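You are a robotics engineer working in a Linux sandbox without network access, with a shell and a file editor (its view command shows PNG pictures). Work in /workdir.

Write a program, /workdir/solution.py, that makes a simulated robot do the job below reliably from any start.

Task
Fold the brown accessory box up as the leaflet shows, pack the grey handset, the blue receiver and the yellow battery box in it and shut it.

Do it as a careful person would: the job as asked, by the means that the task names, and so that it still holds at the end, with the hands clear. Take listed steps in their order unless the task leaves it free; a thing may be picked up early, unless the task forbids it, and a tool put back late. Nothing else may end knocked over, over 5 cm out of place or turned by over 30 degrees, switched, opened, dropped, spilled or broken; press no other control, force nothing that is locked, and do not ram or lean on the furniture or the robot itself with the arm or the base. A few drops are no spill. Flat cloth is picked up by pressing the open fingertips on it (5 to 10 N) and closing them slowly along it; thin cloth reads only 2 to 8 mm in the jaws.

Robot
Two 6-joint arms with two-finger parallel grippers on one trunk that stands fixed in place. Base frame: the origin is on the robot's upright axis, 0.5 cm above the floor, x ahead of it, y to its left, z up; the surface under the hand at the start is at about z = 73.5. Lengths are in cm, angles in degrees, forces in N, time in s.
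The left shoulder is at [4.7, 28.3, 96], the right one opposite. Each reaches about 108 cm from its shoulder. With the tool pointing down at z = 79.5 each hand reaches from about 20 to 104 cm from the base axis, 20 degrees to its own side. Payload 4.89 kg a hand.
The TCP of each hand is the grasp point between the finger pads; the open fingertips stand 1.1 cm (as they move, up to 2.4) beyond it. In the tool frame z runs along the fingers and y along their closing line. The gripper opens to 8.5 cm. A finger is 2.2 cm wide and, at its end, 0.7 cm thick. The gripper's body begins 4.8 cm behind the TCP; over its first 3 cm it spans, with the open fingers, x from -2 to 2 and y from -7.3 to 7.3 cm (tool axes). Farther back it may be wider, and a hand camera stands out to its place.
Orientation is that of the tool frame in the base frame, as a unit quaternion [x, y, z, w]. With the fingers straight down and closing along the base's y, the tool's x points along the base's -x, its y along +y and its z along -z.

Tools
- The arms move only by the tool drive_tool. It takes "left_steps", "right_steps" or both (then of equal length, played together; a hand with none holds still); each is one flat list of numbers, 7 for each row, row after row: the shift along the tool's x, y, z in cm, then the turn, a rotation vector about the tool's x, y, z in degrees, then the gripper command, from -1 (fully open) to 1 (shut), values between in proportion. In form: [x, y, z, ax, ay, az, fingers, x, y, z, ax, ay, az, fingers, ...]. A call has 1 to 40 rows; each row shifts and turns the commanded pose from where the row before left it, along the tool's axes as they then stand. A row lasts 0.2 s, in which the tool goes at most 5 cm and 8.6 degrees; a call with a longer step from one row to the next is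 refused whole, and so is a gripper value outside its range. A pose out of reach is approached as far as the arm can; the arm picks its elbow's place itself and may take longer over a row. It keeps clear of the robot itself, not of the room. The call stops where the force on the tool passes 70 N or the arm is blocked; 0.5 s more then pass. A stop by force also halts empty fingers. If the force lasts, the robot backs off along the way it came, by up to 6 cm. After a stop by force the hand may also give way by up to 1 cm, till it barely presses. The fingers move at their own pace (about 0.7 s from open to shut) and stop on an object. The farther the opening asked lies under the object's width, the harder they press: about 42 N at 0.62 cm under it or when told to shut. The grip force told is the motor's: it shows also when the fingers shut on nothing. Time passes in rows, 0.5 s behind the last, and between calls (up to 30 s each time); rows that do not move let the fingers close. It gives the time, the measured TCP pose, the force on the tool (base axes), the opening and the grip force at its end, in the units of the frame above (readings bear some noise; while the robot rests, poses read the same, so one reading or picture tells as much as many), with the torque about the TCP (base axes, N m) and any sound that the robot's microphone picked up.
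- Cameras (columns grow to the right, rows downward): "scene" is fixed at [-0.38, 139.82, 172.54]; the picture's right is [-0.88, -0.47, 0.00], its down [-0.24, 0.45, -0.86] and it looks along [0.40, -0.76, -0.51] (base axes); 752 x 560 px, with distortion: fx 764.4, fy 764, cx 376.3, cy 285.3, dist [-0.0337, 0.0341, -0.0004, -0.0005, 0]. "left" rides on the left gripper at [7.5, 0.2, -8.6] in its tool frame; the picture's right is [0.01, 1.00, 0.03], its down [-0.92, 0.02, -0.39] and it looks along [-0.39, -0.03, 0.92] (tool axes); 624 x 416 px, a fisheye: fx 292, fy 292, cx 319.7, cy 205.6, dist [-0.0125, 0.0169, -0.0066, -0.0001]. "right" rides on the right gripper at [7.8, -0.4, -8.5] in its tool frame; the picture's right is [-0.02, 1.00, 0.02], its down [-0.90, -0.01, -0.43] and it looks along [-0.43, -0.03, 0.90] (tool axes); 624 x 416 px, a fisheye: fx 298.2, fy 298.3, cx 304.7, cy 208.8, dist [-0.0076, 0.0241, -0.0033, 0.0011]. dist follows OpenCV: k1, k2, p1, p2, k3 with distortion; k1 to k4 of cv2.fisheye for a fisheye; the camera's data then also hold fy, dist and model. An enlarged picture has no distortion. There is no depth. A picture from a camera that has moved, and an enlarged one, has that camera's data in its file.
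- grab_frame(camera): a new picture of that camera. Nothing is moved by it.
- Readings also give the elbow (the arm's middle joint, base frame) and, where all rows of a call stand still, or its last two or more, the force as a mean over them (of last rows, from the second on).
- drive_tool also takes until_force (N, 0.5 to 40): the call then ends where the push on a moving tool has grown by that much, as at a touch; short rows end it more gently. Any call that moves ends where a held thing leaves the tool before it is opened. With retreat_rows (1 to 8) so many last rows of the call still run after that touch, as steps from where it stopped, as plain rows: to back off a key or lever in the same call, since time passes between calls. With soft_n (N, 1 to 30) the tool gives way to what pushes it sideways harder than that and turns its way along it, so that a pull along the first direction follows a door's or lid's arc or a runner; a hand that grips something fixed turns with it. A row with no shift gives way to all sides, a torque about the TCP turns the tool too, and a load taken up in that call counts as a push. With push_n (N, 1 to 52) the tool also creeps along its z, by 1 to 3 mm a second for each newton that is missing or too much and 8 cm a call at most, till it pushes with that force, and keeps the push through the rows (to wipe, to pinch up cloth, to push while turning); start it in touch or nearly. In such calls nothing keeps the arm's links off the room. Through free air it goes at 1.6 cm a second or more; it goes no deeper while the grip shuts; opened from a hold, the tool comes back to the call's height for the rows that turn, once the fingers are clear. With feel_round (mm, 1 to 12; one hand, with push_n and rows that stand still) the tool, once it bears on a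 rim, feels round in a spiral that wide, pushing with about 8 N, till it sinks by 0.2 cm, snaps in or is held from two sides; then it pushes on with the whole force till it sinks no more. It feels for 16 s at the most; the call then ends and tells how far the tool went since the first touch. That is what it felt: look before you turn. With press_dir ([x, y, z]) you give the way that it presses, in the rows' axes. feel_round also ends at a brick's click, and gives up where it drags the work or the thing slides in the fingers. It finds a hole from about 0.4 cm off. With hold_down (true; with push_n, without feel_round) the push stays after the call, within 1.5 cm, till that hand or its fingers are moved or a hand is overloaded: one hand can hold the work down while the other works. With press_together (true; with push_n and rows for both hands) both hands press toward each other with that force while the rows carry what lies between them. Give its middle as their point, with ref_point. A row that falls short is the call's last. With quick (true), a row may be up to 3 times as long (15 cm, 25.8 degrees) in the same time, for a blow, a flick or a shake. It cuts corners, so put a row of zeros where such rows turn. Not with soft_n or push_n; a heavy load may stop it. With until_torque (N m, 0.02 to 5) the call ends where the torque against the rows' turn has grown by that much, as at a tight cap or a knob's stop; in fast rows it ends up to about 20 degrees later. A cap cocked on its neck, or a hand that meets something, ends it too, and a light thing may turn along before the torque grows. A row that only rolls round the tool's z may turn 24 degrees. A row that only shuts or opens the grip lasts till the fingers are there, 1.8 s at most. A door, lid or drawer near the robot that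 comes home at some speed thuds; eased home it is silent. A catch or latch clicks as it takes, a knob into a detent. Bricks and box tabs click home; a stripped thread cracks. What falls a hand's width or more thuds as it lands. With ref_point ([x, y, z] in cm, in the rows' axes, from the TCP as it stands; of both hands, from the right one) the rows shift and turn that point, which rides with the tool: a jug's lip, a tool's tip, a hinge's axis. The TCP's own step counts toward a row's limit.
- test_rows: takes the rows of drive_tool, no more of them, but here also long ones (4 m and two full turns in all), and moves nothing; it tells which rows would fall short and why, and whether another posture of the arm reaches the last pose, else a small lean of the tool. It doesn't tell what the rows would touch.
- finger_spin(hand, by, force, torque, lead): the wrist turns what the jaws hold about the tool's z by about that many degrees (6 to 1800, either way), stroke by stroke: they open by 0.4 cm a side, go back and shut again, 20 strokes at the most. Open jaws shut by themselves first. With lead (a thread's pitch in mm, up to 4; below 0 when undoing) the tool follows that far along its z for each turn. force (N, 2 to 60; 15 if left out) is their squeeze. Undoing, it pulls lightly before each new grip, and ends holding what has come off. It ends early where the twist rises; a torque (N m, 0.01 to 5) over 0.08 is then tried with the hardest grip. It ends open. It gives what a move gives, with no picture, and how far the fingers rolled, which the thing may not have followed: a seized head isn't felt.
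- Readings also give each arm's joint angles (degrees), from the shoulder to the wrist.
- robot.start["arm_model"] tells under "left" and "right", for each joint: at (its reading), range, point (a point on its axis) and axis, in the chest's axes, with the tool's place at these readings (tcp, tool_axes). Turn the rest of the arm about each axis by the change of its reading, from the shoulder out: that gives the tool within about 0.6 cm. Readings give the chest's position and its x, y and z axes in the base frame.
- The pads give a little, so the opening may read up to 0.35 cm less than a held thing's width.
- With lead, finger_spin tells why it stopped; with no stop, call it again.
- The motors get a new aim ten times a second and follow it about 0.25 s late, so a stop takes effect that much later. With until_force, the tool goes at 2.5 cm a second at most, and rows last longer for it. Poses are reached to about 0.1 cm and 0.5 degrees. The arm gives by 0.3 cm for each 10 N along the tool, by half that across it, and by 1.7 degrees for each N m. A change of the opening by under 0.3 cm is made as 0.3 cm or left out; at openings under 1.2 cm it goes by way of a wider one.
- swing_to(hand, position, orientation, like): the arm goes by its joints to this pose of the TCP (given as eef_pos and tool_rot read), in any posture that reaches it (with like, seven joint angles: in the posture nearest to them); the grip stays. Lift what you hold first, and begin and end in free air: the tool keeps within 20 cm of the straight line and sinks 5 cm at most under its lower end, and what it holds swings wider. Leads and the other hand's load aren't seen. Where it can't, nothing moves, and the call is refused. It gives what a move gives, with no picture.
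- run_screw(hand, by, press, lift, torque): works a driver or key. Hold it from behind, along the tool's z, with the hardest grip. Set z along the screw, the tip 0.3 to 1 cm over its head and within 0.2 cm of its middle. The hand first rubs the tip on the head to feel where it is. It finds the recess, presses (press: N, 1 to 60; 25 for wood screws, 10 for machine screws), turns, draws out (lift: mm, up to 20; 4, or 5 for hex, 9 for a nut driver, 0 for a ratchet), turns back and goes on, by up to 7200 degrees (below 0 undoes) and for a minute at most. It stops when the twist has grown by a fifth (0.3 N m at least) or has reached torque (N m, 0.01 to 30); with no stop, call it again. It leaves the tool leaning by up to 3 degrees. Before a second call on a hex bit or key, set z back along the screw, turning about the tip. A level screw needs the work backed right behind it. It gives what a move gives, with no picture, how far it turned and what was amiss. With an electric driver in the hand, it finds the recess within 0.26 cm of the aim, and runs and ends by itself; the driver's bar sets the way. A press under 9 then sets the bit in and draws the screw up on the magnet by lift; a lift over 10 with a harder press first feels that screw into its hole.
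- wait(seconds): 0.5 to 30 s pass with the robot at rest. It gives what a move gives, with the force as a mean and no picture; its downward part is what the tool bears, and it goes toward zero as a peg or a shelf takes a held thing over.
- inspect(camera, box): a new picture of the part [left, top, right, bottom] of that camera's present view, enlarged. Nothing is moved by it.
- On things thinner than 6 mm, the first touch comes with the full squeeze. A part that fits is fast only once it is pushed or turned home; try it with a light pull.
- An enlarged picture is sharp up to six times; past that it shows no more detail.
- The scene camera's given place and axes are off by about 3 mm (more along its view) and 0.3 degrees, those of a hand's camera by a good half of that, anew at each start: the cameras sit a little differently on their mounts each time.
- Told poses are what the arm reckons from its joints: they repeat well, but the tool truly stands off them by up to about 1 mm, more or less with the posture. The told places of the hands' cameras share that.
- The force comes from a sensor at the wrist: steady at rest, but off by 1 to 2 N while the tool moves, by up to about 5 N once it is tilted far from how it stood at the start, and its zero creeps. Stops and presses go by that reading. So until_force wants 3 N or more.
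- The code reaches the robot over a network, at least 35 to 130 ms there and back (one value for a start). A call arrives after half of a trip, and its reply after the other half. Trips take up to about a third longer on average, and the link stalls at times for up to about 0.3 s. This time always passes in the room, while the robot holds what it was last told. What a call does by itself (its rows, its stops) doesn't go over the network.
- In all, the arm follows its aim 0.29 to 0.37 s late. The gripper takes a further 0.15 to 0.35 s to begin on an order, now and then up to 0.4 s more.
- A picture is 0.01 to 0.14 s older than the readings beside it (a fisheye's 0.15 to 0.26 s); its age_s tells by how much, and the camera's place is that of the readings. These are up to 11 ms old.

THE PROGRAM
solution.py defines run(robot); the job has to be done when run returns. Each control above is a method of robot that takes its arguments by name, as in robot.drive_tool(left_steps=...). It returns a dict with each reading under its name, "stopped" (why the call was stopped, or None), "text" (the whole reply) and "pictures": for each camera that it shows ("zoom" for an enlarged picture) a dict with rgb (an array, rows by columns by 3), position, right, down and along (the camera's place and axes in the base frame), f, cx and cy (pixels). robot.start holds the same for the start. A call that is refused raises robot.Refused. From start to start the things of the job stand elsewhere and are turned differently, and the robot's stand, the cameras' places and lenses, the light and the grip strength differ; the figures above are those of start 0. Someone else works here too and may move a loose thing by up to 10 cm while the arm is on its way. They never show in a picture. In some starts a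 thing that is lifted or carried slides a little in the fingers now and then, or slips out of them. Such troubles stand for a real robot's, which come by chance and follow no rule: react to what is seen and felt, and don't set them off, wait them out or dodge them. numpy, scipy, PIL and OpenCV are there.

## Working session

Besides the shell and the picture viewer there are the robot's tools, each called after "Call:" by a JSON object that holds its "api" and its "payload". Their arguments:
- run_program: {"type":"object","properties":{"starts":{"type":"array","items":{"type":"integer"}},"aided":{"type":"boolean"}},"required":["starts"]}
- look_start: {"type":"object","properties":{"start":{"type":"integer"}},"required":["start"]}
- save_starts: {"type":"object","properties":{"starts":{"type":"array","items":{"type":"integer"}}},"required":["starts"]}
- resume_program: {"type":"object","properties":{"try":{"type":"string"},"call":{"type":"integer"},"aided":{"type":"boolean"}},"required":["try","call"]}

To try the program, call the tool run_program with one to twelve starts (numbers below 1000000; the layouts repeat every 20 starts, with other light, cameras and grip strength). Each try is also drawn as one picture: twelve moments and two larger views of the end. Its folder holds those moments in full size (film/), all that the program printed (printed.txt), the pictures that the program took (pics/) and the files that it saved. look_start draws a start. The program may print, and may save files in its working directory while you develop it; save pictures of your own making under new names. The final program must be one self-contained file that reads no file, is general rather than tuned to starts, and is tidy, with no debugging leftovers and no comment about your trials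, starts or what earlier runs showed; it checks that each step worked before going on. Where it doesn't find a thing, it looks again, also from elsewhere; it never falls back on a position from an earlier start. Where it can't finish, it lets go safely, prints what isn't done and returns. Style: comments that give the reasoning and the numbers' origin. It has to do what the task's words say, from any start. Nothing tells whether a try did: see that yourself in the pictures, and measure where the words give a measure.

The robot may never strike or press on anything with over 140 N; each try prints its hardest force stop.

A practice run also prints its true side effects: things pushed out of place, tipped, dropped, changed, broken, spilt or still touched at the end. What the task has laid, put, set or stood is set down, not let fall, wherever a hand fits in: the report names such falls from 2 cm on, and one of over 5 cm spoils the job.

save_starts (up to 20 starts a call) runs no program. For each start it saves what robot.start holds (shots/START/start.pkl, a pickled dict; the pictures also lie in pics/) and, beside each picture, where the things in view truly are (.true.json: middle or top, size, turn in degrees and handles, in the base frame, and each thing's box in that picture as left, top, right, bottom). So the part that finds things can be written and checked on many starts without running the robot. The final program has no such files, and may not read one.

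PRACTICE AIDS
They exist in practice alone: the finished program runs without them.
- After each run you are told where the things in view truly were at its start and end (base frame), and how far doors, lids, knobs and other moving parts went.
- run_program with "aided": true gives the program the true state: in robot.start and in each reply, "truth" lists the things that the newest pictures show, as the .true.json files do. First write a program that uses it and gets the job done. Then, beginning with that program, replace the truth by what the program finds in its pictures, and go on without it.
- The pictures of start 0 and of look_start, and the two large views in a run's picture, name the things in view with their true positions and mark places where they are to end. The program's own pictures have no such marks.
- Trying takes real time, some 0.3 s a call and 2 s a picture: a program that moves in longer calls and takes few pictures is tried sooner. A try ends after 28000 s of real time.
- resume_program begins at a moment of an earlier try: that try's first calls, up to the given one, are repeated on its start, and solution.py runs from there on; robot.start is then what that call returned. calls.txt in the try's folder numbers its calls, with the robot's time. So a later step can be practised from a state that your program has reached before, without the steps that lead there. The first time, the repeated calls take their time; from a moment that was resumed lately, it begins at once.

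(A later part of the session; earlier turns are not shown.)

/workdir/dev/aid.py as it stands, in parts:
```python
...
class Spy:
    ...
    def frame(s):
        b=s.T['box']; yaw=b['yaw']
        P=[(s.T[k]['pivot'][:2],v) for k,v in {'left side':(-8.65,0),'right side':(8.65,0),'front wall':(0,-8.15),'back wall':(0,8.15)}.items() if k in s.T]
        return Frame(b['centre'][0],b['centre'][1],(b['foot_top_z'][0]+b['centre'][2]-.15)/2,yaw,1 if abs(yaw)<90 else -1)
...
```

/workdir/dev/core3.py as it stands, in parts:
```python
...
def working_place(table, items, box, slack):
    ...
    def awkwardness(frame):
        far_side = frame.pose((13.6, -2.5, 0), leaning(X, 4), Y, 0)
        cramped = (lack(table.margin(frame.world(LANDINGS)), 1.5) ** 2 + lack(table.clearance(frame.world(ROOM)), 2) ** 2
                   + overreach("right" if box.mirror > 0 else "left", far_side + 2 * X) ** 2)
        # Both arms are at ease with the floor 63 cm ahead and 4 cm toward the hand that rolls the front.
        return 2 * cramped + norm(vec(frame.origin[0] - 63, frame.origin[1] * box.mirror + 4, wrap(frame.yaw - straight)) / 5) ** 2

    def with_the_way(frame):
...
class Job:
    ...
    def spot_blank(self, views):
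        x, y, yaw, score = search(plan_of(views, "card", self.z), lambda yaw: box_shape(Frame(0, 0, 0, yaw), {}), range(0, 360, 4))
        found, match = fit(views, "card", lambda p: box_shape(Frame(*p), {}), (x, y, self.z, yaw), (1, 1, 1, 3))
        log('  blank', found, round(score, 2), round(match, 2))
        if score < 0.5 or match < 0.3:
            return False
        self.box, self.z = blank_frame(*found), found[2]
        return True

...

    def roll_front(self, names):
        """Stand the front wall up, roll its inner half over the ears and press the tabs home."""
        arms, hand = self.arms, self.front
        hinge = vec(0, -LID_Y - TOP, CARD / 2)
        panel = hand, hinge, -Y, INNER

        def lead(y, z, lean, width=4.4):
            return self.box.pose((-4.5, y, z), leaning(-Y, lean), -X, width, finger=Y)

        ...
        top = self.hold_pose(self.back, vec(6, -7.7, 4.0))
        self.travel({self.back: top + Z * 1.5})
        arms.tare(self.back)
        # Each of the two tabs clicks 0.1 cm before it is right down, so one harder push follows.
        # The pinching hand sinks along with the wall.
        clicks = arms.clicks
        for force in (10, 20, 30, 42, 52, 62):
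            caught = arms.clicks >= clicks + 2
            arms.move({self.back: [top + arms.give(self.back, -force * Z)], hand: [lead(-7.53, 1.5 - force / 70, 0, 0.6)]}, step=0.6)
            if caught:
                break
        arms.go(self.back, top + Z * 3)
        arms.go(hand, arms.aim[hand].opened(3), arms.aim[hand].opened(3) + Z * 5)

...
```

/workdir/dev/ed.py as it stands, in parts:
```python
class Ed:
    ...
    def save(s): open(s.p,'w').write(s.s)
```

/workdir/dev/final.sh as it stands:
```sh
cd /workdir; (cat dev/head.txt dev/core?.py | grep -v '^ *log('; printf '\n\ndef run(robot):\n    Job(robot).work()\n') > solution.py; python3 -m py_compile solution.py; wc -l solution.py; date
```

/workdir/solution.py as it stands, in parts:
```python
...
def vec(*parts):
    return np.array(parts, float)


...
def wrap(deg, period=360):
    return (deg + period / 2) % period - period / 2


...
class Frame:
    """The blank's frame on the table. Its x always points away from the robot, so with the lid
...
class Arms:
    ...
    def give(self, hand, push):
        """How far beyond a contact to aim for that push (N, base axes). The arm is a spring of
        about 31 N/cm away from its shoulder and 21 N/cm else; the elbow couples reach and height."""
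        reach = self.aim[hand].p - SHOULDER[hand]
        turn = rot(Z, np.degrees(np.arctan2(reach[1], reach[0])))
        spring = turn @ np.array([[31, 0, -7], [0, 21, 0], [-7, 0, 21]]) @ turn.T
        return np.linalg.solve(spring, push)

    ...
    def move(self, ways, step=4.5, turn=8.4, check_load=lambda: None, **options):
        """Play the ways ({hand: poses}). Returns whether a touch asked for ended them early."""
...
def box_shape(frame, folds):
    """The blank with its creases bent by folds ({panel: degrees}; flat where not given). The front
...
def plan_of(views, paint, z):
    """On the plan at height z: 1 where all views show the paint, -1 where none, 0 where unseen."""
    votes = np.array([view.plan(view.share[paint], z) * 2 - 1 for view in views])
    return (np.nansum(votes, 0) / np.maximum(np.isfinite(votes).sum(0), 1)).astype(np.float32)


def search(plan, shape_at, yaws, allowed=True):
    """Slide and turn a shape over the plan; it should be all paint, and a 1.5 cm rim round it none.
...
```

```bash
cd /workdir && sed -n '656p;819p;1275p' solution.py && python3 - <<'E'
import sys; sys.path.insert(0,'dev'); from ed import Ed
e=Ed('core3.py')
e.rep('''        return 2 * cramped + norm(vec(frame.origin[0] - 63, frame.origin[1] * box.mirror + 4, wrap(frame.yaw - straight)) / 5) ** 2
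''','''        off = vec(frame.origin[0] - 63, frame.origin[1] * box.mirror + 4, wrap(frame.yaw - straight))
        return 2 * cramped + norm(off / 5) ** 2
''')
e.rep('''        x, y, yaw, score = search(plan_of(views, "card", self.z), lambda yaw: box_shape(Frame(0, 0, 0, yaw), {}), range(0, 360, 4))
''','''        plan = plan_of(views, "card", self.z)
        x, y, yaw, score = search(plan, lambda yaw: box_shape(Frame(0, 0, 0, yaw), {}), range(0, 360, 4))
''')
e.rep('''            arms.move({self.back: [top + arms.give(self.back, -force * Z)], hand: [lead(-7.53, 1.5 - force / 70, 0, 0.6)]}, step=0.6)
''','''            pinch = lead(-7.53, 1.5 - force / 70, 0, 0.6)
            arms.move({self.back: [top + arms.give(self.back, -force * Z)], hand: [pinch]}, step=0.6)
''')
e.rep('def roll_front(self, names):','def roll_front(self, _names):')
e.save()
E
sh dev/final.sh
```

```text
        return 2 * cramped + norm(vec(frame.origin[0] - 63, frame.origin[1] * box.mirror + 4, wrap(frame.yaw - straight)) / 5) ** 2
        x, y, yaw, score = search(plan_of(views, "card", self.z), lambda yaw: box_shape(Frame(0, 0, 0, yaw), {}), range(0, 360, 4))
            arms.move({self.back: [top + arms.give(self.back, -force * Z)], hand: [lead(-7.53, 1.5 - force / 70, 0, 0.6)]}, step=0.6)
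1468 solution.py
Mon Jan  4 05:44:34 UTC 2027
```

Call:
{"api": "run_program", "payload": {"starts": [51,52,53,54,55,56,57,58,59,60,61,62]}}

```text
start 51: the program ran to its end; ended at 555 s after 344 calls; force stops 0; side effects: none; picture: runs/043_start51/film.png
truly, at the start (base frame, cm): brown accessory box middle [74.9, -4.1, 74.9], turned 38.0 degrees; grey handset middle [88.5, -30.9, 75.7], turned 170.0 degrees; brown accessory box inside top [74.8, -3.9, 75.1], turned 38.0 degrees; blue receiver middle [74.0, -36.2, 76.0], turned -60.0 degrees; yellow battery box middle [67.4, 44.6, 75.6], turned -16.0 degrees; brown accessory box left front ear middle [72.9, -18.8, 74.9], turned to -0.0 degrees (shut 90.0, open 0.0); brown accessory box right lid wing middle [70.1, 17.9, 74.9], turned to 0.0 degrees (shut 90.0, open 0.0); brown accessory box lid flap middle [56.9, 18.9, 74.9], turned to 0.0 degrees (shut 90.0, open 0.0); brown accessory box lid middle [62.6, 11.6, 74.9], turned to 0.0 degrees (shut 90.0, open 0.0); brown accessory box right back ear middle [77.1, 10.5, 74.9], turned to 0.0 degrees (shut 90.0, open 0.0); brown accessory box left side middle [66.5, -10.7, 74.9], turned to 0.0 degrees (shut 90.0, open 0.0); brown accessory box inner wall middle [84.2, -15.8, 74.9], turned to 0.0 degrees (shut 90.0, open 0.0); brown accessory box wall top middle [82.7, -14.0, 74.9], turned to 0.0 degrees (shut 90.0, open 0.0); brown accessory box front wall middle [81.2, -12.1, 74.9], turned to -0.0 degrees (shut 90.0, open 0.0); brown accessory box back wall middle [68.6, 4.0, 74.9], turned to -0.0 degrees (shut 90.0, open 0.0); brown accessory box left lid wing middle [54.8, 5.8, 74.9], turned to 0.0 degrees (shut 90.0, open 0.0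)
truly, at the end (base frame, cm): blue receiver middle [66.3, -7.5, 76.3], turned -88.0 degrees; brown accessory box wall top middle [68.3, -12.8, 79.1], turned to 81.6 degrees (shut 90.0, open 0.0); brown accessory box front wall middle [68.3, -13.1, 77.0], turned to 89.3 degrees (shut 90.0, open 0.0); brown accessory box lid flap middle [68.3, -12.0, 77.8], turned to 87.2 degrees (shut 90.0, open 0.0); brown accessory box left side middle [59.5, -5.1, 77.0], turned to 88.8 degrees (shut 90.0, open 0.0); brown accessory box left lid wing middle [60.0, -4.7, 77.7], turned to 89.5 degrees (shut 90.0, open 0.0); brown accessory box lid middle [68.2, -4.2, 79.2], turned to 91.8 degrees (shut 90.0, open 0.0); brown accessory box back wall middle [68.0, 3.3, 77.0], turned to 86.7 degrees (shut 90.0, open 0.0); brown accessory box right side middle [76.9, -4.8, 77.0], turned to 88.8 degrees (shut 90.0, open 0.0)
truly, parts that move: brown accessory box left front ear turns from 90 (shut) to 0 (open) degrees: -0 at the start, -65.6 to 151.7 on the way, 89.5 at the end; brown accessory box right lid wing turns from 90 (shut) to 0 (open) degrees: 0 at the start, 0 to 154.5 on the way, 89.7 at the end; brown accessory box lid flap turns from 90 (shut) to 0 (open) degrees: 0 at the start, 0 to 108.9 on the way, 87.2 at the end; brown accessory box lid turns from 90 (shut) to 0 (open) degrees: 0 at the start, -0.1 to 91.8 on the way, 91.8 at the end; brown accessory box right back ear turns from 90 (shut) to 0 (open) degrees: 0 at the start, -68.8 to 148.4 on the way, 89.2 at the end; brown accessory box left side turns from 90 (shut) to 0 (open) degrees: 0 at the start, 0 to 156.7 on the way, 88.8 at the end; brown accessory box inner wall turns from 90 (shut) to 0 (open) degrees: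 0 at the start, 0 to 127.6 on the way, 97.3 at the end; brown accessory box wall top turns from 90 (shut) to 0 (open) degrees: 0 at the start, 0 to 83.6 on the way, 81.6 at the end
The box is folded, packed and shut.

start 52: the program ran to its end; ended at 514 s after 315 calls; force stops 0; side effects: none; picture: runs/043_start52/film.png
truly, at the start (base frame, cm): brown accessory box middle [63.9, -12.1, 73.9], turned 42.0 degrees; grey handset middle [63.0, -44.4, 74.7], turned -102.0 degrees; brown accessory box inside top [63.8, -12.0, 74.1], turned 42.0 degrees; blue receiver middle [89.2, -25.9, 75.0], turned -77.0 degrees; yellow battery box middle [71.5, 18.0, 74.6], turned -45.0 degrees; brown accessory box right lid wing middle [57.7, 9.4, 73.9], turned to 0.0 degrees (shut 90.0, open 0.0); brown accessory box lid middle [50.6, 2.7, 73.9], turned to -0.0 degrees (shut 90.0, open 0.0); brown accessory box right back ear middle [65.1, 2.6, 73.9], turned to 0.0 degrees (shut 90.0, open 0.0); brown accessory box back wall middle [57.1, -4.5, 73.9], turned to -0.0 degrees (shut 90.0, open 0.0); brown accessory box lid flap middle [44.4, 9.6, 73.9], turned to 0.0 degrees (shut 90.0, open 0.0); brown accessory box left lid wing middle [43.2, -3.6, 73.9], turned to 0.0 degrees (shut 90.0, open 0.0); brown accessory box left front ear middle [62.9, -27.0, 73.9], turned to 0.0 degrees (shut 90.0, open 0.0); brown accessory box left back ear middle [49.2, -11.7, 73.9], turned to 0.0 degrees (shut 90.0, open 0.0); brown accessory box left side middle [56.0, -19.3, 73.9], turned to 0.0 degrees (shut 90.0, open 0.0); brown accessory box right side middle [71.9, -5.0, 73.9], turned to 0.0 degrees (shut 90.0, open 0.0); brown accessory box front wall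 middle [70.8, -19.7, 73.9], turned to -0.0 degrees (shut 90.0, open 0.0)
truly, at the end (base frame, cm): brown accessory box middle [63.4, -4.2, 73.9], turned 1.0 degrees; brown accessory box wall top middle [63.5, -12.1, 78.0], turned to 90.0 degrees (shut 90.0, open 0.0); brown accessory box front wall middle [63.5, -12.4, 76.0], turned to 89.2 degrees (shut 90.0, open 0.0); brown accessory box lid flap middle [63.5, -11.2, 76.9], turned to 87.5 degrees (shut 90.0, open 0.0); brown accessory box left lid wing middle [55.2, -3.9, 76.7], turned to 89.9 degrees (shut 90.0, open 0.0); brown accessory box left side middle [54.7, -4.4, 76.0], turned to 89.3 degrees (shut 90.0, open 0.0); brown accessory box lid middle [63.4, -3.5, 78.3], turned to 91.3 degrees (shut 90.0, open 0.0); brown accessory box back wall middle [63.2, 4.1, 76.0], turned to 86.7 degrees (shut 90.0, open 0.0); brown accessory box right side middle [72.0, -4.1, 76.0], turned to 89.1 degrees (shut 90.0, open 0.0)
truly, parts that move: brown accessory box right lid wing turns from 90 (shut) to 0 (open) degrees: 0 at the start, 0 to 157.1 on the way, 91.3 at the end; brown accessory box lid turns from 90 (shut) to 0 (open) degrees: -0 at the start, -0.1 to 91.3 on the way, 91.3 at the end; brown accessory box right back ear turns from 90 (shut) to 0 (open) degrees: 0 at the start, -69.5 to 148.5 on the way, 89.2 at the end; brown accessory box back wall turns from 90 (shut) to 0 (open) degrees: -0 at the start, -0.3 to 90.6 on the way, 86.7 at the end; brown accessory box lid flap turns from 90 (shut) to 0 (open) degrees: 0 at the start, 0 to 108.5 on the way, 87.5 at the end; brown accessory box left lid wing turns from 90 (shut) to 0 (open) degrees: 0 at the start, 0 to 156.9 on the way, 89.9 at the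 end; brown accessory box left front ear turns from 90 (shut) to 0 (open) degrees: 0 at the start, -70 to 150.8 on the way, 89.5 at the end; brown accessory box left back ear turns from 90 (shut) to 0 (open) degrees: 0 at the start, -70 to 150.4 on the way, 89.2 at the end
The box is folded, packed and shut.

start 53: the program ran to its end; ended at 499 s after 310 calls; force stops 0; side effects: none; picture: runs/043_start53/film.png
truly, at the start (base frame, cm): brown accessory box middle [70.6, -20.1, 74.6], turned 25.0 degrees; grey handset middle [55.4, -53.2, 75.4], turned 79.0 degrees; brown accessory box inside top [70.5, -20.0, 74.7], turned 25.0 degrees; blue receiver middle [57.9, -35.3, 75.7], turned 81.0 degrees; yellow battery box middle [83.4, 27.8, 75.2], turned 37.0 degrees; brown accessory box lid flap middle [58.1, 6.3, 74.6], turned to 0.0 degrees (shut 90.0, open 0.0); brown accessory box lid middle [62.0, -2.1, 74.6], turned to -0.0 degrees (shut 90.0, open 0.0); brown accessory box left lid wing middle [53.1, -6.0, 74.6], turned to 0.0 degrees (shut 90.0, open 0.0); brown accessory box right lid wing middle [70.8, 2.3, 74.6], turned to 0.0 degrees (shut 90.0, open 0.0); brown accessory box left front ear middle [65.3, -34.1, 74.6], turned to -0.0 degrees (shut 90.0, open 0.0); brown accessory box left side middle [60.9, -24.7, 74.6], turned to 0.0 degrees (shut 90.0, open 0.0); brown accessory box back wall middle [66.2, -10.9, 74.6], turned to -0.0 degrees (shut 90.0, open 0.0); brown accessory box left back ear middle [56.6, -15.5, 74.6], turned to 0.0 degrees (shut 90.0, open 0.0); brown accessory box right back ear middle [75.9, -6.4, 74.6], turned to 0.0 degrees (shut 90.0, open 0.0); brown accessory box front wall middle [74.9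, -29.4, 74.6], turned to -0.0 degrees (shut 90.0, open 0.0); brown accessory box wall top middle [75.9, -31.5, 74.6], turned to -0.0 degrees (shut 90.0, open 0.0)
truly, at the end (base frame, cm): brown accessory box middle [67.7, -9.5, 74.6], turned -1.0 degrees; grey handset middle [66.7, -5.7, 75.7], turned 89.0 degrees; brown accessory box inside top [67.7, -9.4, 74.7], turned -1.0 degrees; blue receiver middle [66.0, -12.0, 76.0], turned 89.0 degrees; yellow battery box middle [72.9, -11.9, 75.5], turned 0.0 degrees; brown accessory box wall top middle [67.5, -17.4, 78.7], turned to 90.7 degrees (shut 90.0, open 0.0); brown accessory box lid flap middle [68.4, 19.1, 75.8], turned to 47.8 degrees (shut 90.0, open 0.0); brown accessory box front wall middle [67.5, -17.7, 76.7], turned to 89.3 degrees (shut 90.0, open 0.0); brown accessory box inner wall middle [67.5, -17.0, 76.7], turned to 88.4 degrees (shut 90.0, open 0.0); brown accessory box left lid wing middle [60.1, 10.9, 76.2], turned to 91.4 degrees (shut 90.0, open 0.0); brown accessory box left side middle [59.1, -9.3, 76.7], turned to 89.4 degrees (shut 90.0, open 0.0); brown accessory box lid middle [68.2, 10.4, 74.6], turned to -0.0 degrees (shut 90.0, open 0.0); brown accessory box right lid wing middle [76.3, 10.5, 76.2], turned to 94.1 degrees (shut 90.0, open 0.0); brown accessory box right side middle [76.4, -9.7, 76.7], turned to 89.3 degrees (shut 90.0, open 0.0); brown accessory box left back ear middle [61.6, -1.4, 76.7], turned to 85.8 degrees (shut 90.0, open 0.0); brown accessory box back wall middle [68.0, 0.7, 74.6], turned to 0.0 degrees (shut 90.0, open 0.0)
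truly, parts that move: brown accessory box lid flap turns from 90 (shut) to 0 (open) degrees: 0 at the start, 0 to 93.8 on the way, 47.8 at the end; brown accessory box lid turns from 90 (shut) to 0 (open) degrees: -0 at the start, -0.1 to 0.1 on the way, -0 at the end; brown accessory box left lid wing turns from 90 (shut) to 0 (open) degrees: 0 at the start, 0 to 156.7 on the way, 91.4 at the end; brown accessory box right lid wing turns from 90 (shut) to 0 (open) degrees: 0 at the start, 0 to 161.2 on the way, 94.1 at the end; brown accessory box left front ear turns from 90 (shut) to 0 (open) degrees: -0 at the start, -54.8 to 146.9 on the way, 89.5 at the end; brown accessory box left side turns from 90 (shut) to 0 (open) degrees: 0 at the start, 0 to 153.5 on the way, 89.4 at the end; brown accessory box back wall turns from 90 (shut) to 0 (open) degrees: -0 at the start, -0.7 to 0.1 on the way, 0 at the end; brown accessory box left back ear turns from 90 (shut) to 0 (open) degrees: 0 at the start, -54.7 to 148.8 on the way, 85.8 at the end
Stopped: the battery box is nowhere to be seen on the table. Not done: checking the contents, shutting the box.

start 54: the program ran to its end; ended at 570 s after 352 calls; force stops 0; side effects: none; picture: runs/043_start54/film.png
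truly, at the start (base frame, cm): brown accessory box middle [68.6, -1.7, 74.5], turned 134.0 degrees; grey handset middle [58.7, -36.9, 75.3], turned -159.0 degrees; brown accessory box inside top [68.5, -1.8, 74.7], turned 134.0 degrees; blue receiver middle [80.2, -28.6, 75.6], turned -85.0 degrees; yellow battery box middle [62.5, 19.6, 75.2], turned 108.0 degrees; brown accessory box right side middle [61.2, 6.1, 74.5], turned to 0.0 degrees (shut 90.0, open 0.0); brown accessory box right back ear middle [53.9, -1.0, 74.5], turned to 0.0 degrees (shut 90.0, open 0.0); brown accessory box right front ear middle [68.7, 13.2, 74.5], turned to -0.0 degrees (shut 90.0, open 0.0); brown accessory box left lid wing middle [60.7, -22.7, 74.5], turned to 0.0 degrees (shut 90.0, open 0.0); brown accessory box left back ear middle [68.6, -16.4, 74.5], turned to 0.0 degrees (shut 90.0, open 0.0); brown accessory box back wall middle [61.2, -8.7, 74.5], turned to -0.0 degrees (shut 90.0, open 0.0); brown accessory box right lid wing middle [47.3, -8.6, 74.5], turned to 0.0 degrees (shut 90.0, open 0.0); brown accessory box front wall middle [76.0, 5.4, 74.5], turned to -0.0 degrees (shut 90.0, open 0.0); brown accessory box wall top middle [77.7, 7.1, 74.5], turned to 0.0 degrees (shut 90.0, open 0.0); brown accessory box inner wall middle [79.4, 8.7, 74.5], turned to 0.0 degrees (shut 90.0, open 0.0); brown accessory box lid middle [54.2, -15.4, 74.5], turned to 0.0 degrees (shut 90.0, open 0.0)
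truly, at the end (base frame, cm): brown accessory box inside top [63.4, 8.6, 74.7], turned 178.0 degrees; brown accessory box wall top middle [63.6, 16.6, 78.6], turned to 88.5 degrees (shut 90.0, open 0.0); brown accessory box front wall middle [63.6, 16.9, 76.6], turned to 89.2 degrees (shut 90.0, open 0.0); brown accessory box lid flap middle [63.6, 15.8, 77.4], turned to 87.2 degrees (shut 90.0, open 0.0); brown accessory box inner wall middle [63.6, 16.2, 76.6], turned to 90.5 degrees (shut 90.0, open 0.0); brown accessory box right lid wing middle [55.2, 8.6, 77.3], turned to 90.1 degrees (shut 90.0, open 0.0); brown accessory box right side middle [54.7, 9.0, 76.6], turned to 89.1 degrees (shut 90.0, open 0.0); brown accessory box lid middle [63.4, 8.0, 78.8], turned to 91.8 degrees (shut 90.0, open 0.0); brown accessory box left side middle [72.1, 8.5, 76.6], turned to 88.9 degrees (shut 90.0, open 0.0); brown accessory box back wall middle [63.2, 0.5, 76.6], turned to 86.7 degrees (shut 90.0, open 0.0)
truly, parts that move: brown accessory box right side turns from 90 (shut) to 0 (open) degrees: 0 at the start, 0 to 156.6 on the way, 89.1 at the end; brown accessory box right back ear turns from 90 (shut) to 0 (open) degrees: 0 at the start, -65.4 to 150.5 on the way, 89.2 at the end; brown accessory box right front ear turns from 90 (shut) to 0 (open) degrees: -0 at the start, -65.5 to 150.6 on the way, 89.5 at the end; brown accessory box left lid wing turns from 90 (shut) to 0 (open) degrees: 0 at the start, 0 to 156.6 on the way, 90.6 at the end; brown accessory box left back ear turns from 90 (shut) to 0 (open) degrees: 0 at the start, -70.7 to 148 on the way, 89.2 at the end; brown accessory box back wall turns from 90 (shut) to 0 (open) degrees: -0 at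 the start, -0.2 to 90.6 on the way, 86.7 at the end; brown accessory box right lid wing turns from 90 (shut) to 0 (open) degrees: 0 at the start, 0 to 155.8 on the way, 90.1 at the end; brown accessory box front wall turns from 90 (shut) to 0 (open) degrees: -0 at the start, -0.1 to 90.7 on the way, 89.2 at the end
Looking again: the battery box slipped out of the fingers
The box is folded, packed and shut.

start 55: the program ran to its end; ended at 473 s after 298 calls; force stops 0; side effects: none; picture: runs/043_start55/film.png
truly, at the start (base frame, cm): brown accessory box middle [64.4, -8.4, 73.6], turned 4.0 degrees; grey handset middle [55.3, -39.9, 74.4], turned 17.0 degrees; brown accessory box inside top [64.4, -8.3, 73.8], turned 4.0 degrees; blue receiver middle [69.9, -45.7, 74.7], turned 2.0 degrees; yellow battery box middle [64.0, 39.9, 74.3], turned 138.0 degrees; brown accessory box left lid wing middle [53.3, 11.1, 73.6], turned to 0.0 degrees (shut 90.0, open 0.0); brown accessory box lid middle [63.1, 11.5, 73.6], turned to 0.0 degrees (shut 90.0, open 0.0); brown accessory box lid flap middle [62.5, 20.7, 73.6], turned to 0.0 degrees (shut 90.0, open 0.0); brown accessory box left front ear middle [54.4, -19.5, 73.6], turned to -0.0 degrees (shut 90.0, open 0.0); brown accessory box left back ear middle [53.1, 1.0, 73.6], turned to 0.0 degrees (shut 90.0, open 0.0); brown accessory box inner wall middle [65.4, -23.4, 73.6], turned to 0.0 degrees (shut 90.0, open 0.0); brown accessory box back wall middle [63.7, 1.8, 73.6], turned to -0.0 degrees (shut 90.0, open 0.0); brown accessory box wall top middle [65.2, -21.0, 73.6], turned to 0.0 degrees (shut 90.0, open 0.0); brown accessory box front wall middle [65.0, -18.6, 73.6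], turned to -0.0 degrees (shut 90.0, open 0.0); brown accessory box right lid wing middle [72.8, 12.4, 73.6], turned to 0.0 degrees (shut 90.0, open 0.0); brown accessory box left side middle [53.7, -9.1, 73.6], turned to 0.0 degrees (shut 90.0, open 0.0)
truly, at the end (base frame, cm): brown accessory box middle [63.1, -4.0, 73.6], turned 2.0 degrees; brown accessory box inside top [63.1, -3.9, 73.8], turned 2.0 degrees; blue receiver middle [61.2, -6.6, 75.0], turned 92.0 degrees; brown accessory box wall top middle [63.4, -11.9, 77.7], turned to 89.6 degrees (shut 90.0, open 0.0); brown accessory box front wall middle [63.4, -12.2, 75.7], turned to 89.2 degrees (shut 90.0, open 0.0); brown accessory box lid flap middle [63.4, -11.1, 76.6], turned to 87.5 degrees (shut 90.0, open 0.0); brown accessory box left lid wing middle [54.9, -3.9, 76.4], turned to 89.7 degrees (shut 90.0, open 0.0); brown accessory box left side middle [54.5, -4.3, 75.7], turned to 89.3 degrees (shut 90.0, open 0.0); brown accessory box lid middle [63.1, -3.3, 78.0], turned to 91.3 degrees (shut 90.0, open 0.0); brown accessory box back wall middle [62.8, 4.2, 75.7], turned to 86.7 degrees (shut 90.0, open 0.0); brown accessory box right side middle [71.8, -3.7, 75.7], turned to 89.0 degrees (shut 90.0, open 0.0)
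truly, parts that move: brown accessory box left lid wing turns from 90 (shut) to 0 (open) degrees: 0 at the start, 0 to 159.5 on the way, 89.7 at the end; brown accessory box lid turns from 90 (shut) to 0 (open) degrees: 0 at the start, -0.1 to 91.3 on the way, 91.3 at the end; brown accessory box lid flap turns from 90 (shut) to 0 (open) degrees: 0 at the start, 0 to 109.9 on the way, 87.5 at the end; brown accessory box left front ear turns from 90 (shut) to 0 (open) degrees: -0 at the start, -70.1 to 153.2 on the way, 89.5 at the end; brown accessory box left back ear turns from 90 (shut) to 0 (open) degrees: 0 at the start, -70 to 150.8 on the way, 89.2 at the end; brown accessory box inner wall turns from 90 (shut) to 0 (open) degrees: 0 at the start, 0 to 131.5 on the way, 89.4 at the end; brown accessory box back wall turns from 90 (shut) to 0 (open) degrees: -0 at the start, -0.5 to 90.6 on the way, 86.7 at the end; brown accessory box wall top turns from 90 (shut) to 0 (open) degrees: 0 at the start, 0 to 91.7 on the way, 89.6 at the end
The box is folded, packed and shut.

start 56: the program ran to its end; ended at 505 s after 319 calls; force stops 0; side effects: none; picture: runs/043_start56/film.png
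truly, at the start (base frame, cm): brown accessory box middle [66.9, 4.5, 73.4], turned 5.0 degrees; grey handset middle [59.2, -33.3, 74.2], turned 21.0 degrees; brown accessory box inside top [66.9, 4.7, 73.6], turned 5.0 degrees; blue receiver middle [89.7, -11.4, 74.5], turned 12.0 degrees; yellow battery box middle [68.8, 53.7, 74.1], turned -19.0 degrees; brown accessory box left lid wing middle [55.5, 23.8, 73.4], turned to 0.0 degrees (shut 90.0, open 0.0); brown accessory box lid flap middle [64.4, 33.6, 73.4], turned to 0.0 degrees (shut 90.0, open 0.0); brown accessory box lid middle [65.2, 24.4, 73.4], turned to 0.0 degrees (shut 90.0, open 0.0); brown accessory box left back ear middle [55.4, 13.7, 73.4], turned to 0.0 degrees (shut 90.0, open 0.0); brown accessory box inner wall middle [68.1, -10.4, 73.4], turned to 0.0 degrees (shut 90.0, open 0.0); brown accessory box back wall middle [66.0, 14.7, 73.4], turned to -0.0 degrees (shut 90.0, open 0.0); brown accessory box wall top middle [67.9, -8.1, 73.4], turned to 0.0 degrees (shut 90.0, open 0.0); brown accessory box right lid wing middle [74.9, 25.4, 73.4], turned to 0.0 degrees (shut 90.0, open 0.0); brown accessory box front wall middle [67.7, -5.7, 73.4], turned to -0.0 degrees (shut 90.0, open 0.0); brown accessory box left front ear middle [57.1, -6.7, 73.4], turned to -0.0 degrees (shut 90.0, open 0.0); brown accessory box right back ear middle [76.7, 15.5, 73.4], turned to 0.0 degrees (shut 90.0, open 0.0)
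truly, at the end (base frame, cm): brown accessory box middle [62.9, -0.7, 73.4], turned 0.0 degrees; brown accessory box wall top middle [62.9, -8.5, 77.5], turned to 89.4 degrees (shut 90.0, open 0.0); brown accessory box front wall middle [62.9, -8.9, 75.5], turned to 89.2 degrees (shut 90.0, open 0.0); brown accessory box lid flap middle [62.9, -7.7, 76.5], turned to 87.7 degrees (shut 90.0, open 0.0); brown accessory box back wall middle [62.9, 7.6, 75.5], turned to 86.7 degrees (shut 90.0, open 0.0); brown accessory box left lid wing middle [54.7, -0.3, 76.3], turned to 89.7 degrees (shut 90.0, open 0.0); brown accessory box left side middle [54.2, -0.7, 75.5], turned to 89.2 degrees (shut 90.0, open 0.0); brown accessory box lid middle [62.9, 0.1, 77.8], turned to 91.0 degrees (shut 90.0, open 0.0); brown accessory box right side middle [71.6, -0.6, 75.5], turned to 89.1 degrees (shut 90.0, open 0.0)
truly, parts that move: brown accessory box left lid wing turns from 90 (shut) to 0 (open) degrees: 0 at the start, 0 to 155.9 on the way, 89.7 at the end; brown accessory box lid flap turns from 90 (shut) to 0 (open) degrees: 0 at the start, 0 to 106.1 on the way, 87.7 at the end; brown accessory box lid turns from 90 (shut) to 0 (open) degrees: 0 at the start, -0.8 to 91 on the way, 91 at the end; brown accessory box left back ear turns from 90 (shut) to 0 (open) degrees: 0 at the start, -63.1 to 151.7 on the way, 89.2 at the end; brown accessory box inner wall turns from 90 (shut) to 0 (open) degrees: 0 at the start, 0 to 130.2 on the way, 89.6 at the end; brown accessory box back wall turns from 90 (shut) to 0 (open) degrees: -0 at the start, -0.2 to 90.6 on the way, 86.7 at the end; brown accessory box wall top turns from 90 (shut) to 0 (open) degrees: 0 at the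 start, 0 to 91.4 on the way, 89.4 at the end; brown accessory box right lid wing turns from 90 (shut) to 0 (open) degrees: 0 at the start, 0 to 159.5 on the way, 92.8 at the end
The box is folded, packed and shut.

start 57: the program ran to its end; ended at 648 s after 407 calls; force stops 0; side effects: none; picture: runs/043_start57/film.png
truly, at the start (base frame, cm): brown accessory box middle [77.7, 8.0, 75.1], turned -3.0 degrees; grey handset middle [76.3, -22.1, 75.9], turned 171.0 degrees; brown accessory box inside top [77.7, 8.2, 75.2], turned -3.0 degrees; blue receiver middle [66.9, -17.8, 76.2], turned 151.0 degrees; yellow battery box middle [61.6, 22.0, 75.7], turned -131.0 degrees; brown accessory box left back ear middle [67.6, 18.8, 75.1], turned to 0.0 degrees (shut 90.0, open 0.0); brown accessory box left lid wing middle [69.2, 28.8, 75.1], turned to 0.0 degrees (shut 90.0, open 0.0); brown accessory box left side middle [67.0, 8.7, 75.1], turned to 0.0 degrees (shut 90.0, open 0.0); brown accessory box left front ear middle [66.4, -1.7, 75.1], turned to -0.0 degrees (shut 90.0, open 0.0); brown accessory box inner wall middle [76.8, -6.9, 75.1], turned to 0.0 degrees (shut 90.0, open 0.0); brown accessory box wall top middle [76.9, -4.6, 75.1], turned to 0.0 degrees (shut 90.0, open 0.0); brown accessory box back wall middle [78.3, 18.2, 75.1], turned to -0.0 degrees (shut 90.0, open 0.0); brown accessory box lid middle [78.9, 27.9, 75.1], turned to 0.0 degrees (shut 90.0, open 0.0); brown accessory box front wall middle [77.1, -2.2, 75.1], turned to -0.0 degrees (shut 90.0, open 0.0); brown accessory box lid flap middle [79.5, 37.2, 75.1], turned to 0.0 degrees (shut 90.0, open 0.0)
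truly, at the end (base frame, cm): blue receiver middle [66.3, -7.3, 76.5], turned 88.0 degrees; brown accessory box wall top middle [67.9, -12.6, 79.2], turned to 88.3 degrees (shut 90.0, open 0.0); brown accessory box front wall middle [67.9, -12.9, 77.1], turned to 89.2 degrees (shut 90.0, open 0.0); brown accessory box lid flap middle [67.9, -11.8, 78.1], turned to 87.6 degrees (shut 90.0, open 0.0); brown accessory box left side middle [59.4, -4.5, 77.1], turned to 89.1 degrees (shut 90.0, open 0.0); brown accessory box left lid wing middle [59.9, -4.1, 77.9], turned to 89.7 degrees (shut 90.0, open 0.0); brown accessory box lid middle [68.1, -4.0, 79.5], turned to 91.1 degrees (shut 90.0, open 0.0); brown accessory box back wall middle [68.3, 3.5, 77.1], turned to 86.7 degrees (shut 90.0, open 0.0); brown accessory box right side middle [76.8, -5.0, 77.1], turned to 89.0 degrees (shut 90.0, open 0.0)
truly, parts that move: brown accessory box left back ear turns from 90 (shut) to 0 (open) degrees: 0 at the start, -66.3 to 149.4 on the way, 89.2 at the end; brown accessory box left lid wing turns from 90 (shut) to 0 (open) degrees: 0 at the start, 0 to 156.9 on the way, 89.7 at the end; brown accessory box left side turns from 90 (shut) to 0 (open) degrees: 0 at the start, 0 to 157 on the way, 89.1 at the end; brown accessory box left front ear turns from 90 (shut) to 0 (open) degrees: -0 at the start, -66.4 to 149.6 on the way, 89.5 at the end; brown accessory box inner wall turns from 90 (shut) to 0 (open) degrees: 0 at the start, 0 to 125.7 on the way, 90.8 at the end; brown accessory box wall top turns from 90 (shut) to 0 (open) degrees: 0 at the start, 0 to 90.2 on the way, 88.3 at the end; brown accessory box back wall turns from 90 (shut) to 0 (open) degrees: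 -0 at the start, -0.1 to 90.6 on the way, 86.7 at the end; brown accessory box lid turns from 90 (shut) to 0 (open) degrees: 0 at the start, -0.8 to 91.1 on the way, 91.1 at the end
Looking again: the handset slipped out of the fingers
The box is folded, packed and shut.

start 58: the program ran to its end; ended at 530 s after 315 calls; force stops 0; side effects: none; picture: runs/043_start58/film.png
truly, at the start (base frame, cm): brown accessory box middle [66.8, -7.1, 74.3], turned 158.0 degrees; grey handset middle [85.9, -49.4, 75.1], turned 169.0 degrees; brown accessory box inside top [66.8, -7.3, 74.5], turned 158.0 degrees; blue receiver middle [59.6, -44.1, 75.4], turned 10.0 degrees; yellow battery box middle [71.6, 21.7, 75.0], turned -23.0 degrees; brown accessory box right front ear middle [60.8, 6.5, 74.3], turned to -0.0 degrees (shut 90.0, open 0.0); brown accessory box right side middle [56.9, -3.2, 74.3], turned to 0.0 degrees (shut 90.0, open 0.0); brown accessory box wall top middle [71.5, 4.6, 74.3], turned to 0.0 degrees (shut 90.0, open 0.0); brown accessory box front wall middle [70.6, 2.4, 74.3], turned to -0.0 degrees (shut 90.0, open 0.0); brown accessory box inner wall middle [72.4, 6.8, 74.3], turned to 0.0 degrees (shut 90.0, open 0.0); brown accessory box right back ear middle [53.2, -12.6, 74.3], turned to 0.0 degrees (shut 90.0, open 0.0); brown accessory box left lid wing middle [68.4, -29.5, 74.3], turned to 0.0 degrees (shut 90.0, open 0.0); brown accessory box lid flap middle [56.0, -34.2, 74.3], turned to 0.0 degrees (shut 90.0, open 0.0); brown accessory box lid middle [59.5, -25.7, 74.3], turned to 0.0 degrees (shut 90.0, open 0.0); brown accessory box back wall middle [63.1, -16.6, 74.3], turned to -0.0 degrees (shut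 90.0, open 0.0); brown accessory box left front ear middle [80.6, -1.5, 74.3], turned to -0.0 degrees (shut 90.0, open 0.0)
truly, at the end (base frame, cm): brown accessory box middle [64.4, -0.9, 74.3], turned 179.0 degrees; brown accessory box inside top [64.4, -1.1, 74.5], turned 179.0 degrees; brown accessory box back wall middle [64.2, -9.2, 76.4], turned to 86.7 degrees (shut 90.0, open 0.0); brown accessory box wall top middle [64.6, 6.9, 78.5], turned to 88.4 degrees (shut 90.0, open 0.0); brown accessory box front wall middle [64.6, 7.3, 76.4], turned to 89.2 degrees (shut 90.0, open 0.0); brown accessory box lid flap middle [64.5, 6.1, 77.4], turned to 87.6 degrees (shut 90.0, open 0.0); brown accessory box inner wall middle [64.5, 6.6, 76.4], turned to 90.6 degrees (shut 90.0, open 0.0); brown accessory box lid middle [64.4, -1.7, 78.7], turned to 91.1 degrees (shut 90.0, open 0.0); brown accessory box right lid wing middle [56.2, -1.2, 77.2], turned to 89.6 degrees (shut 90.0, open 0.0); brown accessory box right side middle [55.7, -0.7, 76.4], turned to 89.0 degrees (shut 90.0, open 0.0); brown accessory box left side middle [73.1, -1.1, 76.4], turned to 88.9 degrees (shut 90.0, open 0.0)
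truly, parts that move: brown accessory box right front ear turns from 90 (shut) to 0 (open) degrees: -0 at the start, -68.1 to 151.2 on the way, 89.5 at the end; brown accessory box right side turns from 90 (shut) to 0 (open) degrees: 0 at the start, 0 to 157.4 on the way, 89 at the end; brown accessory box wall top turns from 90 (shut) to 0 (open) degrees: 0 at the start, 0 to 90.4 on the way, 88.4 at the end; brown accessory box front wall turns from 90 (shut) to 0 (open) degrees: -0 at the start, -0.1 to 90.7 on the way, 89.2 at the end; brown accessory box inner wall turns from 90 (shut) to 0 (open) degrees: 0 at the start, 0 to 128 on the way, 90.6 at the end; brown accessory box right back ear turns from 90 (shut) to 0 (open) degrees: 0 at the start, -68.1 to 151.4 on the way, 89.2 at the end; brown accessory box left lid wing turns from 90 (shut) to 0 (open) degrees: 0 at the start, 0 to 158.5 on the way, 92.5 at the end; brown accessory box lid flap turns from 90 (shut) to 0 (open) degrees: 0 at the start, 0 to 105.9 on the way, 87.6 at the end
The box is folded, packed and shut.

start 59: the program ran to its end; ended at 548 s after 346 calls; force stops 0; side effects: none; picture: runs/043_start59/film.png
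truly, at the start (base frame, cm): brown accessory box middle [74.8, -6.9, 74.9], turned -12.0 degrees; grey handset middle [78.3, -37.4, 75.7], turned -93.0 degrees; brown accessory box inside top [74.8, -6.7, 75.1], turned -12.0 degrees; blue receiver middle [70.1, -51.6, 76.0], turned -82.0 degrees; yellow battery box middle [91.0, 36.7, 75.6], turned -33.0 degrees; brown accessory box left lid wing middle [69.4, 14.9, 74.9], turned to 0.0 degrees (shut 90.0, open 0.0); brown accessory box lid flap middle [80.8, 21.7, 74.9], turned to 0.0 degrees (shut 90.0, open 0.0); brown accessory box lid middle [78.9, 12.6, 74.9], turned to 0.0 degrees (shut 90.0, open 0.0); brown accessory box left back ear middle [66.4, 5.3, 74.9], turned to 0.0 degrees (shut 90.0, open 0.0); brown accessory box back wall middle [76.9, 3.2, 74.9], turned to -0.0 degrees (shut 90.0, open 0.0); brown accessory box right lid wing middle [88.5, 10.9, 74.9], turned to 0.0 degrees (shut 90.0, open 0.0); brown accessory box left side middle [64.3, -4.7, 74.9], turned to 0.0 degrees (shut 90.0, open 0.0); brown accessory box right back ear middle [87.3, 0.9, 74.9], turned to 0.0 degrees (shut 90.0, open 0.0); brown accessory box left front ear middle [62.2, -14.8, 74.9], turned to -0.0 degrees (shut 90.0, open 0.0); brown accessory box inner wall middle [71.7, -21.5, 74.9], turned to 0.0 degrees (shut 90.0, open 0.0); brown accessory box wall top middle [72.2, -19.2, 74.9], turned to 0.0 degrees (shut 90.0, open 0.0)
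truly, at the end (base frame, cm): blue receiver middle [69.5, -8.9, 76.3], turned -93.0 degrees; brown accessory box wall top middle [71.2, -14.4, 79.0], turned to 87.2 degrees (shut 90.0, open 0.0); brown accessory box front wall middle [71.1, -14.7, 77.0], turned to 89.2 degrees (shut 90.0, open 0.0); brown accessory box lid flap middle [71.2, -13.6, 77.9], turned to 87.5 degrees (shut 90.0, open 0.0); brown accessory box left side middle [62.8, -6.2, 77.0], turned to 89.0 degrees (shut 90.0, open 0.0); brown accessory box left lid wing middle [63.3, -5.8, 77.7], turned to 89.2 degrees (shut 90.0, open 0.0); brown accessory box lid middle [71.5, -5.8, 79.3], turned to 91.3 degrees (shut 90.0, open 0.0); brown accessory box back wall middle [71.9, 1.7, 77.0], turned to 86.7 degrees (shut 90.0, open 0.0); brown accessory box right side middle [80.2, -6.9, 77.0], turned to 88.9 degrees (shut 90.0, open 0.0)
truly, parts that move: brown accessory box left lid wing turns from 90 (shut) to 0 (open) degrees: 0 at the start, 0 to 153.2 on the way, 89.2 at the end; brown accessory box lid flap turns from 90 (shut) to 0 (open) degrees: 0 at the start, 0 to 107.3 on the way, 87.5 at the end; brown accessory box lid turns from 90 (shut) to 0 (open) degrees: 0 at the start, -0.1 to 91.3 on the way, 91.3 at the end; brown accessory box left back ear turns from 90 (shut) to 0 (open) degrees: 0 at the start, -60.8 to 148.1 on the way, 89.2 at the end; brown accessory box back wall turns from 90 (shut) to 0 (open) degrees: -0 at the start, -0.1 to 90.6 on the way, 86.7 at the end; brown accessory box right lid wing turns from 90 (shut) to 0 (open) degrees: 0 at the start, 0 to 151.2 on the way, 87.9 at the end; brown accessory box left side turns from 90 (shut) to 0 (open) degrees: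 0 at the start, 0 to 155.3 on the way, 89 at the end; brown accessory box right back ear turns from 90 (shut) to 0 (open) degrees: 0 at the start, -68.9 to 151.2 on the way, 89.2 at the end
Looking again: the fingers did not get hold of the battery box
Looking again: something holds the hand back
The box is folded, packed and shut.

start 60: the program ran to its end; ended at 485 s after 301 calls; force stops 0; side effects: none; picture: runs/043_start60/film.png
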